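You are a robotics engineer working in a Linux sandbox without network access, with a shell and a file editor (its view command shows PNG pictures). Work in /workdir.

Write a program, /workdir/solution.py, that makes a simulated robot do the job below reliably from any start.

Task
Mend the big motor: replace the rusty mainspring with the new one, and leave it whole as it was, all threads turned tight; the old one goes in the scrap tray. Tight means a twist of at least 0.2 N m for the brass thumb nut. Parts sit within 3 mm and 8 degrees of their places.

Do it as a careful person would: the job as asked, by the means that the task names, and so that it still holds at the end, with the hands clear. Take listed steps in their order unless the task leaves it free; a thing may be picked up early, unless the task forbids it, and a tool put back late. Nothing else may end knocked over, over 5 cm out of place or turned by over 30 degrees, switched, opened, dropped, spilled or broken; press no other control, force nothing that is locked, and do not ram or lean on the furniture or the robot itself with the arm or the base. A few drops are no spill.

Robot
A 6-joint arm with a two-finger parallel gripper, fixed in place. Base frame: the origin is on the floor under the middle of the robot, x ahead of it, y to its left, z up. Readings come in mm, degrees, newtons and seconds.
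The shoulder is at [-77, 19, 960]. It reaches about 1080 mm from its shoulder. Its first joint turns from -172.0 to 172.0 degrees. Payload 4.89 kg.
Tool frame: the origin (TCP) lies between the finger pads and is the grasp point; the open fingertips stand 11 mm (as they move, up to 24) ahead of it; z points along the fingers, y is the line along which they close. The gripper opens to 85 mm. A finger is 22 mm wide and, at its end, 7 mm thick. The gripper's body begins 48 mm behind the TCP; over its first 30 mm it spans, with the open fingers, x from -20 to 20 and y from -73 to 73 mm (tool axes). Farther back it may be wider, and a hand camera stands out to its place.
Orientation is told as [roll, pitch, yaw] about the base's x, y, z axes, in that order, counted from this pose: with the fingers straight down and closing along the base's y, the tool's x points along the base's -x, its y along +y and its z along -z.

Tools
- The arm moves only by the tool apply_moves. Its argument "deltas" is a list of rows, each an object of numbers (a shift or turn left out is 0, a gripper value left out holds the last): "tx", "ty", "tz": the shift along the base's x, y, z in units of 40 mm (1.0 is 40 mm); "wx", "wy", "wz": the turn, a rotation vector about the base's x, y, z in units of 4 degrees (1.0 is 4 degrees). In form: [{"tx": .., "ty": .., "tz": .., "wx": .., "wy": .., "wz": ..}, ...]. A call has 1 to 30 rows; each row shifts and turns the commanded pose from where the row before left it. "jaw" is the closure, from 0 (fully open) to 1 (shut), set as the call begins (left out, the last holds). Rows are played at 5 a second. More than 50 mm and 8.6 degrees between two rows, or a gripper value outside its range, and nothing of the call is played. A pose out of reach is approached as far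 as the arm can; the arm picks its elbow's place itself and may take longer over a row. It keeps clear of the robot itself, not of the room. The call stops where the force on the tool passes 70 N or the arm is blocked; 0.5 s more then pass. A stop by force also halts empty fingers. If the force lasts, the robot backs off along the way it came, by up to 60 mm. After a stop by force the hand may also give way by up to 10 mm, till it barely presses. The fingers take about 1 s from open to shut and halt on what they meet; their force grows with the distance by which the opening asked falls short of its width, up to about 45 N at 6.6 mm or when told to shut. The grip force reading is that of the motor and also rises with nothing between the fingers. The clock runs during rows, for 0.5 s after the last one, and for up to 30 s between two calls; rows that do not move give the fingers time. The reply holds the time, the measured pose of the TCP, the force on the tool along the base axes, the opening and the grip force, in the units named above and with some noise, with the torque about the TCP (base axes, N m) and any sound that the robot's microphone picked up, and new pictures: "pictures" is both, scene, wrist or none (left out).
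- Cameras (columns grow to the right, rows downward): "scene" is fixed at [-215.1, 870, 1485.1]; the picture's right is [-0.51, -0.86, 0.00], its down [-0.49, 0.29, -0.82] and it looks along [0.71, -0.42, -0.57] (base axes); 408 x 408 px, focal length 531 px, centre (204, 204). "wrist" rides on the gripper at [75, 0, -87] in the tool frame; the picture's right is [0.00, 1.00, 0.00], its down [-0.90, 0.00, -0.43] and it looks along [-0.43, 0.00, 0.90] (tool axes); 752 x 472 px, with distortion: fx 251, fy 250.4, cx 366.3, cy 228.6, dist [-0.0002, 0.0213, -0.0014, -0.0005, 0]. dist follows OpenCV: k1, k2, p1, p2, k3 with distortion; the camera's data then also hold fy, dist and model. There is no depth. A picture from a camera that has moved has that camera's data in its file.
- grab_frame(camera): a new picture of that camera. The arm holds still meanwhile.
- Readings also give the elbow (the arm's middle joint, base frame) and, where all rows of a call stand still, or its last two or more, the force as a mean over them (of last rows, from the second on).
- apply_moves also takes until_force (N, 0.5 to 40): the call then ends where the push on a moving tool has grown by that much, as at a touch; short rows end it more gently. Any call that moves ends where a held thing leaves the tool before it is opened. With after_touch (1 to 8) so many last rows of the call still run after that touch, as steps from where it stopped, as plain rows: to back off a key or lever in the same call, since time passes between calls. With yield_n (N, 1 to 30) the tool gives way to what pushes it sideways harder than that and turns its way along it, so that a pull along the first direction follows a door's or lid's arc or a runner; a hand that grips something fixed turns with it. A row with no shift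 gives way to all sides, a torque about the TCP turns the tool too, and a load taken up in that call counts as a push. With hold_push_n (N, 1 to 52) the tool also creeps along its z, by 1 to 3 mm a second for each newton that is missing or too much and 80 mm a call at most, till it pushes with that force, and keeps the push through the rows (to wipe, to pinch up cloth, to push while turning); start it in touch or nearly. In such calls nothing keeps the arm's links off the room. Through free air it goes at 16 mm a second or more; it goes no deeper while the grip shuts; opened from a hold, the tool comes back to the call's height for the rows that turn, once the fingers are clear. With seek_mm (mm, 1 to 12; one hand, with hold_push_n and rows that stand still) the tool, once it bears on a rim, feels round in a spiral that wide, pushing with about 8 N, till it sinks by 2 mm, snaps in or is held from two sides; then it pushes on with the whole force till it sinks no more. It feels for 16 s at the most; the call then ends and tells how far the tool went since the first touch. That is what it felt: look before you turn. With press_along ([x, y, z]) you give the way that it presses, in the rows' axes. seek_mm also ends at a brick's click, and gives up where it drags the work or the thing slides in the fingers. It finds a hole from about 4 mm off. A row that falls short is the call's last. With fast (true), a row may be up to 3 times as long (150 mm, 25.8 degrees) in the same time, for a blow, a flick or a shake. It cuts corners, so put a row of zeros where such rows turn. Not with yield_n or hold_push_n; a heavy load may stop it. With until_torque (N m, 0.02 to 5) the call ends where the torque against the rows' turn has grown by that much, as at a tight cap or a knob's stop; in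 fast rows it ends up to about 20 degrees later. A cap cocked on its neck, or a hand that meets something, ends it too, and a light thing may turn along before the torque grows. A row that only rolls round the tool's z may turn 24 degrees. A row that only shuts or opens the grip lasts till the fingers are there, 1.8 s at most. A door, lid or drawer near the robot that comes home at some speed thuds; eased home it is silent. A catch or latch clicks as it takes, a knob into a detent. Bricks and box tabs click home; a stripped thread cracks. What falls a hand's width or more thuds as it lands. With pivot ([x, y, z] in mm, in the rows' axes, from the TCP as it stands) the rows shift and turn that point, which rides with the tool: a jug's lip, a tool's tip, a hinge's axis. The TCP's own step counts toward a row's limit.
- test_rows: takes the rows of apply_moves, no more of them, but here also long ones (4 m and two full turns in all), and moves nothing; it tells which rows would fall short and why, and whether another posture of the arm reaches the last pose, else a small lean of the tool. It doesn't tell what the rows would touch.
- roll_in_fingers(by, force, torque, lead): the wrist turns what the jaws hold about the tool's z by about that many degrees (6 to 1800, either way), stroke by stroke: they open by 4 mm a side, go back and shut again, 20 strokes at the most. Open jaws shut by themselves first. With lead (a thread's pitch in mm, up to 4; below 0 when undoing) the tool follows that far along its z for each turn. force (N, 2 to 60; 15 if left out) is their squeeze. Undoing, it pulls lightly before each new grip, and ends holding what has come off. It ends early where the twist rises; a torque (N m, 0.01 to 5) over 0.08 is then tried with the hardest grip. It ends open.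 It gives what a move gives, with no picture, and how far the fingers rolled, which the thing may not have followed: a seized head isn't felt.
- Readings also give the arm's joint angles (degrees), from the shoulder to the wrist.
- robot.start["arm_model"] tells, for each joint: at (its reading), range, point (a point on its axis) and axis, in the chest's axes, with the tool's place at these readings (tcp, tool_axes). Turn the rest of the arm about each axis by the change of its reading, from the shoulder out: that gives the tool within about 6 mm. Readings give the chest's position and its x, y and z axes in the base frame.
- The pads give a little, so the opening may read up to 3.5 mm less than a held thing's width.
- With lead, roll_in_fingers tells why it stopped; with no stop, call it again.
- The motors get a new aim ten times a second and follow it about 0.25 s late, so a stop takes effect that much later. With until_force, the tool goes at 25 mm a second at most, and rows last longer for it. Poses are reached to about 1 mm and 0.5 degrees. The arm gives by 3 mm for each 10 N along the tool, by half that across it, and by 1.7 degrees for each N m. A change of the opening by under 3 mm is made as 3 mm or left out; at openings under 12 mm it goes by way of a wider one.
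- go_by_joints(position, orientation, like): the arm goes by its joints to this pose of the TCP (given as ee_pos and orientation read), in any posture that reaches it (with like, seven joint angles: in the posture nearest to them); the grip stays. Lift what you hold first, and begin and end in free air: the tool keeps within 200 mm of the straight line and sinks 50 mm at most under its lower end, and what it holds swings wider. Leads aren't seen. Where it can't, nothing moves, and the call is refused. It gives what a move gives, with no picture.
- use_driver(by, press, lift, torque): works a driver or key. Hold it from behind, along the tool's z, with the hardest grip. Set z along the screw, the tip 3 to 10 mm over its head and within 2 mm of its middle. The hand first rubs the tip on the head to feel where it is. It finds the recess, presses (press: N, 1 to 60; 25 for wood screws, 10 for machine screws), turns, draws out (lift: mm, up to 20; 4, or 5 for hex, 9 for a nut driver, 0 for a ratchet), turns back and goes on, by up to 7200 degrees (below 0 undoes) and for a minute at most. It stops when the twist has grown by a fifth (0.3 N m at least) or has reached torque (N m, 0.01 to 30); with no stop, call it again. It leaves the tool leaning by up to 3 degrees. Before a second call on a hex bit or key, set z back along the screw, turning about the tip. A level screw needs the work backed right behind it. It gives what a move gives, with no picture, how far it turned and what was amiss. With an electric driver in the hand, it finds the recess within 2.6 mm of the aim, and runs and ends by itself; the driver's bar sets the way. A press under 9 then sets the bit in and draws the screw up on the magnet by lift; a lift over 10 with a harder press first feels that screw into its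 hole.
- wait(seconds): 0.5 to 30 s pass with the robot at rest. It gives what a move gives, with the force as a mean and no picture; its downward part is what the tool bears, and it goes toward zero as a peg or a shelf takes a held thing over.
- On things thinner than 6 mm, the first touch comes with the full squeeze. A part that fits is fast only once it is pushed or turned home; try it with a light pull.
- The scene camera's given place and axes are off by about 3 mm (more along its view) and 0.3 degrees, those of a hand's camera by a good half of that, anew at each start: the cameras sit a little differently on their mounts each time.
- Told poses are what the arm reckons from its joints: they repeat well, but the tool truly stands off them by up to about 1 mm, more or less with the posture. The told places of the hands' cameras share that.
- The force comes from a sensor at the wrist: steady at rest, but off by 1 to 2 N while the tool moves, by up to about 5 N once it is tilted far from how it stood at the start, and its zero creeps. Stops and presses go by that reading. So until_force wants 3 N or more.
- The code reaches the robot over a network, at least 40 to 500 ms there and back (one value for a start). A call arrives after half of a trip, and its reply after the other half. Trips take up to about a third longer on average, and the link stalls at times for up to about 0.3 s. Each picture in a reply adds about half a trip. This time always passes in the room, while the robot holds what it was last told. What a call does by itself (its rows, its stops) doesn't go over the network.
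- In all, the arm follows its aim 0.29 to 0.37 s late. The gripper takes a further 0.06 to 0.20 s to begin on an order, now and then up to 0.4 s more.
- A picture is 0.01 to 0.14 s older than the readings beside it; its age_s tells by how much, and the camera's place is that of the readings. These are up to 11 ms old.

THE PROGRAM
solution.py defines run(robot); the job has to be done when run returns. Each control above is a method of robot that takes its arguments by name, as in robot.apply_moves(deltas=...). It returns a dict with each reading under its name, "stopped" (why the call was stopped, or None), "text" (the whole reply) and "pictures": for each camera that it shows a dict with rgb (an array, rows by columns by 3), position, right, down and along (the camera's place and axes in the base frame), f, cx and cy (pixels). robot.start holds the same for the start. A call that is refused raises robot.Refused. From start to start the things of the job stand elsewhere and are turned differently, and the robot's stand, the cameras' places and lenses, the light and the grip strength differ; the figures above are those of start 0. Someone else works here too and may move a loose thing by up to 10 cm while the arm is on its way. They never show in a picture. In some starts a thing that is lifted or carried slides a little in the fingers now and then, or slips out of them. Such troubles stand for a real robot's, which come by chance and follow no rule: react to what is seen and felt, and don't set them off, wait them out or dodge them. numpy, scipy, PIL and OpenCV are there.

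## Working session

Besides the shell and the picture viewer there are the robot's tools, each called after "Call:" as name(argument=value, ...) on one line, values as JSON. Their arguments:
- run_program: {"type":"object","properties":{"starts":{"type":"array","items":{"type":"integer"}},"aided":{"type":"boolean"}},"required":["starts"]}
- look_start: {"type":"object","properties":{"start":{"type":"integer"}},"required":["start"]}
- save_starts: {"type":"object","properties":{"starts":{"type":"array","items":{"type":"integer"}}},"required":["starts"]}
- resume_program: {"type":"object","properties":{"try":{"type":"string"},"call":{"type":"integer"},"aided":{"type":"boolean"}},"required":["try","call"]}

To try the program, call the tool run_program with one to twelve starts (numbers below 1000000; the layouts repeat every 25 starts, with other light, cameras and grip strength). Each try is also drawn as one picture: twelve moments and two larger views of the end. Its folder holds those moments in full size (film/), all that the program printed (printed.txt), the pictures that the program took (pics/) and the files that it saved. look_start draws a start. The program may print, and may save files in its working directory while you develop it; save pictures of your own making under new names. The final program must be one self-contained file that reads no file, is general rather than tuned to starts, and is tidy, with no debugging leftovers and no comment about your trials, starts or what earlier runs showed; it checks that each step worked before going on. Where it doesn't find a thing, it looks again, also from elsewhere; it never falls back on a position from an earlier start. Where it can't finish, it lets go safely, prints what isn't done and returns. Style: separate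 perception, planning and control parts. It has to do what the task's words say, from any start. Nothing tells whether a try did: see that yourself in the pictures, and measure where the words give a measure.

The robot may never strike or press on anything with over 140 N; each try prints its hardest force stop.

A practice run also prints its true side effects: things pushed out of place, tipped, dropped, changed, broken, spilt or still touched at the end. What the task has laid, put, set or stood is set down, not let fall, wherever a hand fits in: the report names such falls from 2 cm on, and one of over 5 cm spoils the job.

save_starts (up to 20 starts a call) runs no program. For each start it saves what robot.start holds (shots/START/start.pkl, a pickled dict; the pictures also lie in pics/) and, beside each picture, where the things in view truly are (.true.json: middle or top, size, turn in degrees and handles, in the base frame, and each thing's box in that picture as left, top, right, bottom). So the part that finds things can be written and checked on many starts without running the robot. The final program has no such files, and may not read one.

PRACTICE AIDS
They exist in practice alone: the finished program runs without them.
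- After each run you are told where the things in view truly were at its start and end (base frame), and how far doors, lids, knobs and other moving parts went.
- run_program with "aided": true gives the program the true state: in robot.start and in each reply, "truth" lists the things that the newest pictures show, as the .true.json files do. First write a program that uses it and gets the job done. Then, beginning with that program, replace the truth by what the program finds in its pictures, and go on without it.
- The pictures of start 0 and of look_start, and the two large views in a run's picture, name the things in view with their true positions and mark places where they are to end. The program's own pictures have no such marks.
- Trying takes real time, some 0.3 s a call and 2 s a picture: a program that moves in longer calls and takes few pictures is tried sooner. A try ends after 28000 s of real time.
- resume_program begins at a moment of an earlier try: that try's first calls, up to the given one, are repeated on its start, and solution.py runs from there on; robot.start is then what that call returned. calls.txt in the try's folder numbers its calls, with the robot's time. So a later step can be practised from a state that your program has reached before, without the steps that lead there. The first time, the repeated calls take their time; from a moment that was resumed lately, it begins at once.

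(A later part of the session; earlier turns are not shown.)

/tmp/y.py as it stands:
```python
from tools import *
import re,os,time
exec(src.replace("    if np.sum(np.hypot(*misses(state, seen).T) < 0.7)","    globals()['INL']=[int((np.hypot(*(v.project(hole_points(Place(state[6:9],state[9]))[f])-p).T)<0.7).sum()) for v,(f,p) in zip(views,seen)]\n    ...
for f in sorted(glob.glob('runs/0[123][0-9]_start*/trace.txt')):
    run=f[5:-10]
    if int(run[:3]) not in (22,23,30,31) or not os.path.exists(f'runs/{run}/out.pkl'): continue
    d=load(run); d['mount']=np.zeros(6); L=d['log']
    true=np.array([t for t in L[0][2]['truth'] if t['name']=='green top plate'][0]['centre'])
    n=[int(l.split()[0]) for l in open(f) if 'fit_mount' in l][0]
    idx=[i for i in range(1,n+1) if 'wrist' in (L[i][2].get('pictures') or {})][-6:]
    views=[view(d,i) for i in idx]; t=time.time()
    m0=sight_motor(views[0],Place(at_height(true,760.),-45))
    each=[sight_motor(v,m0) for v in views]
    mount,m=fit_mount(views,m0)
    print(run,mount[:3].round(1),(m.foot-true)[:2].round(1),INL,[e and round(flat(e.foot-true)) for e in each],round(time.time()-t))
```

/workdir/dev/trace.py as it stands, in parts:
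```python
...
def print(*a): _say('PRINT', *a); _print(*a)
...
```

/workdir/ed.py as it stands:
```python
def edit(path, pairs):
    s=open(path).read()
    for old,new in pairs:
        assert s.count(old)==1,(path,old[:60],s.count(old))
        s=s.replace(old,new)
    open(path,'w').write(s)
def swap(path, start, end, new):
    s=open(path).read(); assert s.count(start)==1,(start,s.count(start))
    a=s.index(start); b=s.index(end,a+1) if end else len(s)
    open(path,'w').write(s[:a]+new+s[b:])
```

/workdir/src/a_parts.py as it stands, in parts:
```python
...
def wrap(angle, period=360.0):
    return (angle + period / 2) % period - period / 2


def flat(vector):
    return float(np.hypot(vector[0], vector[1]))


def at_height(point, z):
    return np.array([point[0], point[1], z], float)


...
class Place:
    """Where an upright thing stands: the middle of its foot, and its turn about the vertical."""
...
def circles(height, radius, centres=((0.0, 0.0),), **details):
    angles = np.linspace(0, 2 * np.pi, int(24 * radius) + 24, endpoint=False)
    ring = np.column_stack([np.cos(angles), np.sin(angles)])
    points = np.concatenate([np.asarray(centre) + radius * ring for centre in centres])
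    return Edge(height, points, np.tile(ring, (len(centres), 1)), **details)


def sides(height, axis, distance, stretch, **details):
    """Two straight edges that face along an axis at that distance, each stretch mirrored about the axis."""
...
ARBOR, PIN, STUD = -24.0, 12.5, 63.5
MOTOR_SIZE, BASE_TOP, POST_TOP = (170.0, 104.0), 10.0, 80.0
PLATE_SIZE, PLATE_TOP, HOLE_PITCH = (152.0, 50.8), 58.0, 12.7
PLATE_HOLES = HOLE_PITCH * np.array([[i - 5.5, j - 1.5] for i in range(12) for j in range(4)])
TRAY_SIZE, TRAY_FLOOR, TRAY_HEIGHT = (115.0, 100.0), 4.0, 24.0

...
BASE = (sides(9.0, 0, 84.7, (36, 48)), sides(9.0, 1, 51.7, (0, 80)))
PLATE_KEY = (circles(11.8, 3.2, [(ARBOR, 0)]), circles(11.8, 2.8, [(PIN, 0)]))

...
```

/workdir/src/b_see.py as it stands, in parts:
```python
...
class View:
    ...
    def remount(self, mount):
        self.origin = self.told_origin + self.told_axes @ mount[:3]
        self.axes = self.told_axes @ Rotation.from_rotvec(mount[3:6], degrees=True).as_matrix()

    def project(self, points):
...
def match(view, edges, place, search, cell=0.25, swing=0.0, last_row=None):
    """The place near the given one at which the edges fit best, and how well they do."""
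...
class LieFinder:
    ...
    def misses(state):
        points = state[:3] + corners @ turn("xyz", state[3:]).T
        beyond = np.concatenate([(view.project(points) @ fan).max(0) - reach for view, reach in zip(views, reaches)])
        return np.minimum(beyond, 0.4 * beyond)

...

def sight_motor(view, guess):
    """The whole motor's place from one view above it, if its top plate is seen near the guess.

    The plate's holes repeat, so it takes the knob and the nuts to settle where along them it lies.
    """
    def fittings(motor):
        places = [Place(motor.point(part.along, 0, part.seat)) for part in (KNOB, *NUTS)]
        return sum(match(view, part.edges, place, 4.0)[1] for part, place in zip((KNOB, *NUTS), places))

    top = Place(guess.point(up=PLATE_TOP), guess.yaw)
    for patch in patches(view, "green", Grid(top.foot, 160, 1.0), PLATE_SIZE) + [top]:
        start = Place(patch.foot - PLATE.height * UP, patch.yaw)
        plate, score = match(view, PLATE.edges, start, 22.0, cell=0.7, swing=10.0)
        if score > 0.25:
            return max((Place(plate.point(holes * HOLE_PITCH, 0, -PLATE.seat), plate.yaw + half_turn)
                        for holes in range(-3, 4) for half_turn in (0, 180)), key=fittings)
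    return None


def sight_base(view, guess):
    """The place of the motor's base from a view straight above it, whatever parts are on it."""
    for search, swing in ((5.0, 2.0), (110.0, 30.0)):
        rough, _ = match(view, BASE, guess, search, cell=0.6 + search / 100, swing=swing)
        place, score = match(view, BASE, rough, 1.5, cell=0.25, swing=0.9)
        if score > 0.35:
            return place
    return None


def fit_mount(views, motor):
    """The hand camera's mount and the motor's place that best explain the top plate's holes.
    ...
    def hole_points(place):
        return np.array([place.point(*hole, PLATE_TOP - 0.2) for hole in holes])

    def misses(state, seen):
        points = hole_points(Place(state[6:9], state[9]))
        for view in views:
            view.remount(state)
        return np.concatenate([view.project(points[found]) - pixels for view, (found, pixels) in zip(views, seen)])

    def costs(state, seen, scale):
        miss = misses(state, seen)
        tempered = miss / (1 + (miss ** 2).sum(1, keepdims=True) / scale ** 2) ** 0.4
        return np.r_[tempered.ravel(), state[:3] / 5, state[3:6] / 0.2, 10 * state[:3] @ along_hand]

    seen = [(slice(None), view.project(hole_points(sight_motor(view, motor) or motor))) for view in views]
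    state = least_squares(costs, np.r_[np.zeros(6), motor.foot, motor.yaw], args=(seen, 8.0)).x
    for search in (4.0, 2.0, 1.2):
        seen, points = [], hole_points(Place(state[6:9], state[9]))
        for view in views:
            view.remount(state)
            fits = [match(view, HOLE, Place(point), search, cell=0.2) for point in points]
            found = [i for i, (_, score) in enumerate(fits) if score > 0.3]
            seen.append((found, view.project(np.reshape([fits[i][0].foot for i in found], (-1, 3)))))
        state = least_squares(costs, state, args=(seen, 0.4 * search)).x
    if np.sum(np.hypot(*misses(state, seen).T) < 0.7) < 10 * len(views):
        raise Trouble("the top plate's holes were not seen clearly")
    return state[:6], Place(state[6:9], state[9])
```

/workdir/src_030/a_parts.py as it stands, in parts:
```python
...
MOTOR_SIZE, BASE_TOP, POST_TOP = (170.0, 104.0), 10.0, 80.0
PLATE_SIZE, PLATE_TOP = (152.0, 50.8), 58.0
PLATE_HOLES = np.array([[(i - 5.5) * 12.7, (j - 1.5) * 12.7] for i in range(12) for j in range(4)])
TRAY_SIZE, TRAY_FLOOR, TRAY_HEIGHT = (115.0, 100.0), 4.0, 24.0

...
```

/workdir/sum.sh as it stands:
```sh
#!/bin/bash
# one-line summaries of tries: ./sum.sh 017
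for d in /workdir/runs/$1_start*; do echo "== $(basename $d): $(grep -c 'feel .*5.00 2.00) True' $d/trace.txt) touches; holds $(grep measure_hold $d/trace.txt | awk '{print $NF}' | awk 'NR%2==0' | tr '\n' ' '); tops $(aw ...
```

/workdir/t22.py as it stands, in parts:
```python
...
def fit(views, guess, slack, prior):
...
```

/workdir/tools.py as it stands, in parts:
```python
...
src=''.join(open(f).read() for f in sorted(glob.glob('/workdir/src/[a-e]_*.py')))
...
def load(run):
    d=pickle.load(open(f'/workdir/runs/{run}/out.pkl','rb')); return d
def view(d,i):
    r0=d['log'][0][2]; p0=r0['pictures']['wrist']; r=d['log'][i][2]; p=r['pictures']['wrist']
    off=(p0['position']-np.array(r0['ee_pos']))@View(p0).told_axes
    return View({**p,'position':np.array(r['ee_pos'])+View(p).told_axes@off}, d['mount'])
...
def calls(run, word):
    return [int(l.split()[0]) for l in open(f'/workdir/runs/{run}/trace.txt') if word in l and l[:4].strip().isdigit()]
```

```bash
cd /workdir; sed -i 's/not in (22,23,30,31)/not in (30,31)/' /tmp/y.py; (timeout 1500 python3 -u - < /tmp/y.py > /tmp/y.out 2>&1 &) ; sleep 240; cat /tmp/y.out
```

```text
030_start52 [-2.2 -1.3 -0.6] [-0.5  0.2] [24, 28, 26, 21, 29, 26] [3, 2, 3, 2, 3, 2] 18
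030_start53 [ 0.7 -2.3 -1.1] [-0.4 -0.8] [28, 29, 28, 28, 26, 28] [1, None, 1, None, None, 1] 22
030_start54 [ 1.6 -1.5 -0.7] [0.3 0.4] [26, 28, 27, 27, 28, 26] [3, 2, 2, 3, 3, 2] 18
030_start55 [2.9 0.3 0.1] [0.1 0.4] [25, 28, 28, 25, 27, 27] [3, 3, 3, 3, 4, 4] 23
030_start56 [ 0.2 -0.9 -0.5] [-0.1 -0.2] [24, 25, 27, 28, 29, 28] [1, 1, 1, 0, 1, 1] 19
030_start57 [-0.7  0.1  0. ] [-0.7 -1. ] [21, 28, 28, 26, 28, 22] [1, 1, 1, 1, 1, 1] 21
030_start58 [-0.8 -0.9 -0.4] [-0.8  0. ] [27, 25, 28, 22, 28, 24] [1, 0, 2, 1, 2, 1] 20
030_start59 [ 1.8 -2.2 -1.1] [ 0.6 -0.6] [27, 28, 28, 27, 27, 26] [3, 2, 1, 3, 2, 2] 19
030_start60 [ 2.7 -0.5 -0.2] [-0.4  0. ] [27, 29, 28, 25, 27, 24] [3, 3, 2, 3, 3, 3] 20
030_start61 [0.3 0.1 0. ] [-0.5 -0.1] [28, 28, 29, 24, 28, 26] [2, None, None, None, None, 2] 23
030_start62 [-1.4 -2.2 -1. ] [ 0.1 -0.1] [28, 23, 28, 26, 31, 27] [2, 3, 3, 2, 3, 3] 21
```

```bash
cd /workdir; pkill -f "python3 -u" ; cat > /tmp/x.py <<'EOF'
from ed import edit, swap
swap('src/b_see.py','def sight_motor(view, guess):','def sight_base(', '''def sight_motor(view, guess):
    """The whole motor's rough place from one view above it, if its knob and nuts are seen near the guess."""
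    ends = [Place(guess.foot, guess.yaw + half_turn) for half_turn in (0, 180)]
    motor, score = max((match(view, FITTINGS, end, 70.0, cell=1.0, swing=16.0) for end in ends), key=lambda fit: fit[1])
    return motor if score > 0.4 else None


''')
edit('src/b_see.py', [
('''hole_points(sight_motor(view, motor) or motor)''','''hole_points(match(view, FITTINGS, motor, 14.0, cell=0.7)[0])'''),
])
edit('src/a_parts.py', [
('''PLATE_SIZE, PLATE_TOP, HOLE_PITCH = (152.0, 50.8), 58.0, 12.7
PLATE_HOLES = HOLE_PITCH * np.array([[i - 5.5, j - 1.5] for i in range(12) for j in range(4)])
''','''PLATE_SIZE, PLATE_TOP = (152.0, 50.8), 58.0
PLATE_HOLES = 12.7 * np.array([[i - 5.5, j - 1.5] for i in range(12) for j in range(4)])
'''),
('''PLATE_KEY = ''','''FITTINGS = (circles(79.4, 14.0, [(ARBOR, 0)], blur=1.0), circles(70.9, 11.9, [(-STUD, 0), (STUD, 0)], blur=1.5),
            sides(PLATE_TOP, 1, 25.4, (0, 74), weight=0.5, blur=1.0))
PLATE_KEY = '''),
])
EOF
python3 - < /tmp/x.py; cat > /tmp/y.py <<'EOF'
from tools import *
import re,os,time
for f in sorted(glob.glob('runs/0[123][0-9]_start*/trace.txt')):
    run=f[5:-10]
    if int(run[:3]) not in (17,18,22,23,30,31) or not os.path.exists(f'runs/{run}/out.pkl'): continue
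    d=load(run); d['mount']=np.zeros(6); L=d['log']
    true=np.array([t for t in L[0][2]['truth'] if t['name']=='green top plate'][0]['centre'])
    n=[int(l.split()[0]) for l in open(f) if 'fit_mount' in l][0]
    m=[re.search(r'^ *(\d+).*sight_motor \( \(([\d.]+) ([\d.]+) ([\d.]+) y([-\d.]+)',l) for l in open(f)]; m=[x for x in m if x][0]
    g=Place(np.array([float(m[2]),float(m[3]),760.]),float(m[5]))
    idx=[i for i in range(1,n+1) if 'wrist' in (L[i][2].get('pictures') or {})][-6:]
    views=[view(d,i) for i in idx]; t=time.time()
    fits=sorted([match(views[0], FITTINGS, Place(g.foot,g.yaw+h), 70.0, cell=1.0, swing=16.0) for h in (0,180)],key=lambda f:-f[1])
    m0=fits[0][0]
    each=[match(v, FITTINGS, m0, 14.0, cell=0.7) for v in views]
    print(run,'guess off %.0f %.0f'%(flat(g.foot-true),wrap(g.yaw+45,180)),'%.2f %.2f'%(fits[0][1],fits[1][1]),round(flat(m0.foot-true),1),round(wrap(m0.yaw+45),1),[round(flat(e.foot-true)) for e,s in each],'%.2f'%min(s for e,s in each),round(time.time()-t))
EOF
timeout 550 python3 -u - < /tmp/y.py > /tmp/y.out 2>&1; wc -l /tmp/y.out; sort -k6 -n /tmp/y.out | head -12; echo; sort -k8 -n -r /tmp/y.out | head -5;  sort -k4 -n -r /tmp/y.out | head -3
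```

```text
64 /tmp/y.out
031_start66 guess off 12 4 0.56 0.43 2.2 0.1 [2, 3, 4, 7, 4, 3] 0.46 2
030_start61 guess off 1 0 0.57 0.42 2.4 0.1 [3, 4, 5, 4, 4, 2] 0.49 2
023_start41 guess off 4 -1 0.58 0.47 2.7 0.0 [3, 4, 2, 5, 3, 2] 0.55 2
018_start27 guess off 8 -1 0.59 0.41 1.7 0.1 [2, 2, 4, 0, 2, 2] 0.53 2
017_start8 guess off 4 0 0.60 0.44 1.9 0.1 [2, 1, 2, 2, 2, 1] 0.61 1
030_start53 guess off 2 0 0.60 0.42 1.4 -0.4 [1, 3, 2, 5, 2, 0] 0.50 2
017_start14 guess off 7 0 0.61 0.47 1.2 -0.0 [1, 1, 3, 3, 3, 2] 0.54 1
023_start44 guess off 5 0 0.61 0.46 1.7 0.1 [2, 1, 2, 3, 2, 1] 0.55 2
030_start57 guess off 3 0 0.61 0.46 1.3 0.2 [1, 1, 2, 2, 2, 1] 0.62 1
017_start1 guess off 8 0 0.62 0.44 3.9 -0.0 [4, 3, 2, 4, 3, 2] 0.57 2
017_start13 guess off 3 0 0.62 0.44 1.9 -0.1 [2, 1, 2, 4, 3, 2] 0.51 1
022_start14 guess off 7 0 0.62 0.47 1.3 -0.1 [1, 1, 3, 3, 3, 3] 0.53 2

031_start68 guess off 12 0 0.65 0.44 4.9 0.0 [5, 4, 3, 5, 4, 3] 0.56 2
023_start46 guess off 13 -2 0.70 0.39 4.5 0.4 [4, 3, 4, 4, 5, 4] 0.60 2
030_start55 guess off 19 0 0.74 0.55 3.9 0.1 [4, 3, 4, 3, 4, 4] 0.61 2
017_start1 guess off 8 0 0.62 0.44 3.9 -0.0 [4, 3, 2, 4, 3, 2] 0.57 2
031_start75 guess off 8 0 0.63 0.47 3.6 0.2 [4, 3, 3, 4, 5, 4] 0.58 1
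030_start58 guess off 27 0 0.72 0.54 0.7 0.3 [1, 1, 2, 1, 1, 1] 0.61 1
030_start63 guess off 19 0 0.71 0.54 0.2 0.0 [0, 1, 1, 1, 1, 1] 0.59 1
030_start55 guess off 19 0 0.74 0.55 3.9 0.1 [4, 3, 4, 3, 4, 4] 0.61 2
```

```bash
cd /workdir; awk '{print $6-$7, $9, $1}' /tmp/y.out | sort -n | head -4; awk '{print ($9<0?-$9:$9)}' /tmp/y.out | sort -n | tail -2; cat > /tmp/y.py <<'EOF'
from tools import *
import re,os,time
exec(src.replace("    if np.sum(np.hypot(*misses(state, seen).T) < 0.7)","    globals()['INL']=[int((np.hypot(*(v.project(hole_points(Place(state[6:9],state[9]))[f])-p).T)<0.7).sum()) for v,(f,p) in zip(views,seen)]\n    if np.sum(np.hypot(*misses(state, seen).T) < 0.7)"))
for run in '031_start72 030_start53 030_start61 031_start66 031_start68 023_start46 022_start19'.split():
    f=f'runs/{run}/trace.txt'
    d=load(run); d['mount']=np.zeros(6); L=d['log']
    true=np.array([t for t in L[0][2]['truth'] if t['name']=='green top plate'][0]['centre'])
    n=[int(l.split()[0]) for l in open(f) if 'fit_mount' in l][0]
    idx=[i for i in range(1,n+1) if 'wrist' in (L[i][2].get('pictures') or {})][-6:]
    for extra in (np.zeros(6),np.array([4.,-3,-4,0,0,0])):
        views=[view(d,i) for i in idx]; t=time.time()
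        for v in views: v.told_origin=v.told_origin+v.told_axes@extra[:3]; v.remount(np.zeros(6))
        m0=sight_motor(views[0],Place(at_height(true,760.),-45))
        try: mount,m=fit_mount(views,m0)
        except Exception as e: print(run,'FAIL',e,INL if m0 else None); continue
        print(run,mount[:3].round(1),(m.foot-true).round(1),INL,round(time.time()-t))
EOF
timeout 550 python3 -u - < /tmp/y.py
```

```text
0.11 0.0 023_start41
0.13 -0.1 018_start17
0.13 0.0 031_start70
0.13 0.1 031_start66
0.5
0.5
031_start72 [1.  3.9 1.8] [ -0.7   1.6 -51.8] [26, 27, 27, 25, 26, 23] 3
031_start72 [-3.   7.9  3.7] [ -0.7   1.6 -49.5] [26, 26, 27, 25, 26, 23] 2
030_start53 [ 0.7 -2.3 -1.1] [ -0.4  -0.8 -56.8] [28, 29, 28, 28, 26, 28] 3
030_start53 [-3.3  1.6  0.8] [ -0.4  -0.8 -54.5] [28, 29, 28, 28, 26, 28] 3
030_start61 [0.3 0.1 0. ] [ -0.5  -0.1 -56.9] [28, 28, 29, 24, 28, 27] 3
030_start61 [-3.7  4.1  1.9] [ -0.5  -0.1 -54.6] [28, 28, 29, 24, 28, 27] 3
031_start66 [ 1.4 -0.8 -0.4] [ -0.1  -0.5 -58.3] [31, 28, 28, 23, 28, 23] 3
031_start66 [-2.5  3.2  1.5] [ -0.1  -0.5 -56. ] [31, 28, 28, 23, 28, 24] 3
031_start68 [ 3.1 -1.8 -0.9] [  0.5  -0.6 -54.4] [31, 29, 29, 25, 29, 26] 3
031_start68 [-0.8  2.2  1. ] [  0.5  -0.6 -52.1] [30, 30, 29, 25, 29, 26] 2
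023_start46 [2.2 2.  1. ] [  0.3  -0.3 -53. ] [25, 28, 27, 26, 24, 24] 2
023_start46 [-1.8  6.   2.9] [  0.3  -0.3 -50.6] [24, 28, 27, 26, 25, 24] 2
022_start19 [0.5 0.  0. ] [ -0.1   0.7 -52. ] [25, 29, 26, 20, 29, 26] 2
022_start19 [-3.5  4.   1.9] [ -0.1   0.7 -49.7] [25, 29, 26, 20, 29, 26] 2
```

```bash
cd /workdir; sed -i 's/< 0.7) < 10 \* len(views)/< 0.7) < 15 * len(views)/' src/b_see.py; grep -c "15 \* len(views)" src/b_see.py; ./build.sh trace; awk 'length>120' src/*.py; ./sum.sh 031 | grep -v "base is not" | cut -c1-230; df -h /workdir | tail -1; du -sh runs
```

```text
1
== 031_start64: 7 touches; holds 0.05 0.29 0.14 0.09 0.08 0.22 0.28 ; tops 0.10 0.10 0.00 0.00 0.30 0.10 0.10 ; tw 0.38/0.4 0.33/0.34 
 333  1089s PRINT the second thumb nut slipped out of the fingers; trying again
== 031_start65: 7 touches; holds 0.13 0.25 0.20 0.10 0.10 0.39 0.12 ; tops 0.10 0.30 0.20 0.10 0.10 0.20 0.20 ; tw 0.35/0.39 0.37/0.38 
== 031_start66: 7 touches; holds 0.33 0.32 0.22 0.10 0.46 0.36 0.23 ; tops 0.40 0.10 0.40 0.10 0.30 0.10 0.30 ; tw 0.35/0.39 0.35/0.37 
 259   983s PRINT the train wheel is no longer where it was; trying again
== 031_start67: 7 touches; holds 0.25 0.56 0.14 0.06 0.11 0.55 0.07 ; tops 0.20 -0.10 0.20 0.10 -0.10 0.10 0.10 ; tw 0.37/0.39 0.4/0.49 
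 203   896s PRINT the new mainspring is no longer where it was; trying again
== 031_start68: 8 touches; holds 0.05 0.59 0.21 0.23 0.34 0.29 0.09 ; tops 0.10 0.30 0.00 0.10 0.10 0.10 0.00 ; tw 0.43/0.45 0.36/0.36 
== 031_start69: 7 touches; holds 0.02 0.20 0.08 0.23 0.23 0.23 0.27 ; tops 0.10 -0.10 0.00 0.20 0.20 0.20 0.20 ; tw 0.37/0.46 0.37/0.38 
== 031_start70: 7 touches; holds 0.22 0.24 0.23 0.45 0.45 0.23 0.45 ; tops 0.10 -0.10 0.10 0.00 -0.10 0.20 0.20 ; tw 0.44/0.44 0.42/0.48 
 321  1129s PRINT the top plate slipped out of the fingers; trying again
== 031_start71: 9 touches; holds 0.23 0.68 0.14 0.11 0.09 0.27 0.14 ; tops 0.10 -0.10 0.00 0.10 0.30 0.20 0.00 ; tw 0.4/0.36 0.38/0.41 
== 031_start72: 0 touches; holds ; tops ; tw 
== 031_start73: 7 touches; holds 0.05 0.42 0.13 0.18 0.05 0.56 0.15 ; tops -0.10 -0.20 -0.30 0.00 0.20 0.00 -0.20 ; tw 0.36/0.38 0.4/0.41 
 379  1399s PRINT the first thumb nut is no longer where it was; trying again
== 031_start74: 8 touches; holds 0.16 0.45 0.24 0.59 0.31 0.14 0.35 ; tops 0.00 0.00 0.10 0.10 0.00 -0.10 0.30 ; tw 0.42/0.5 0.37/0.44 
 301  1044s PRINT the top plate is no longer where it was; trying again
== 031_start75: 7 touches; holds 0.23 0.10 0.14 0.07 0.15 0.16 0.15 ; tops -0.10 0.00 0.00 0.20 0.00 0.30 -0.10 ; tw 0.44/0.5 0.38/0.35 
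 155   709s PRINT the train wheel slipped out of the fingers; trying again
 409  1349s PRINT the first thumb nut slipped out of the fingers; trying again
/dev/vda        252G   22G   60G  27% /
20G	runs
```

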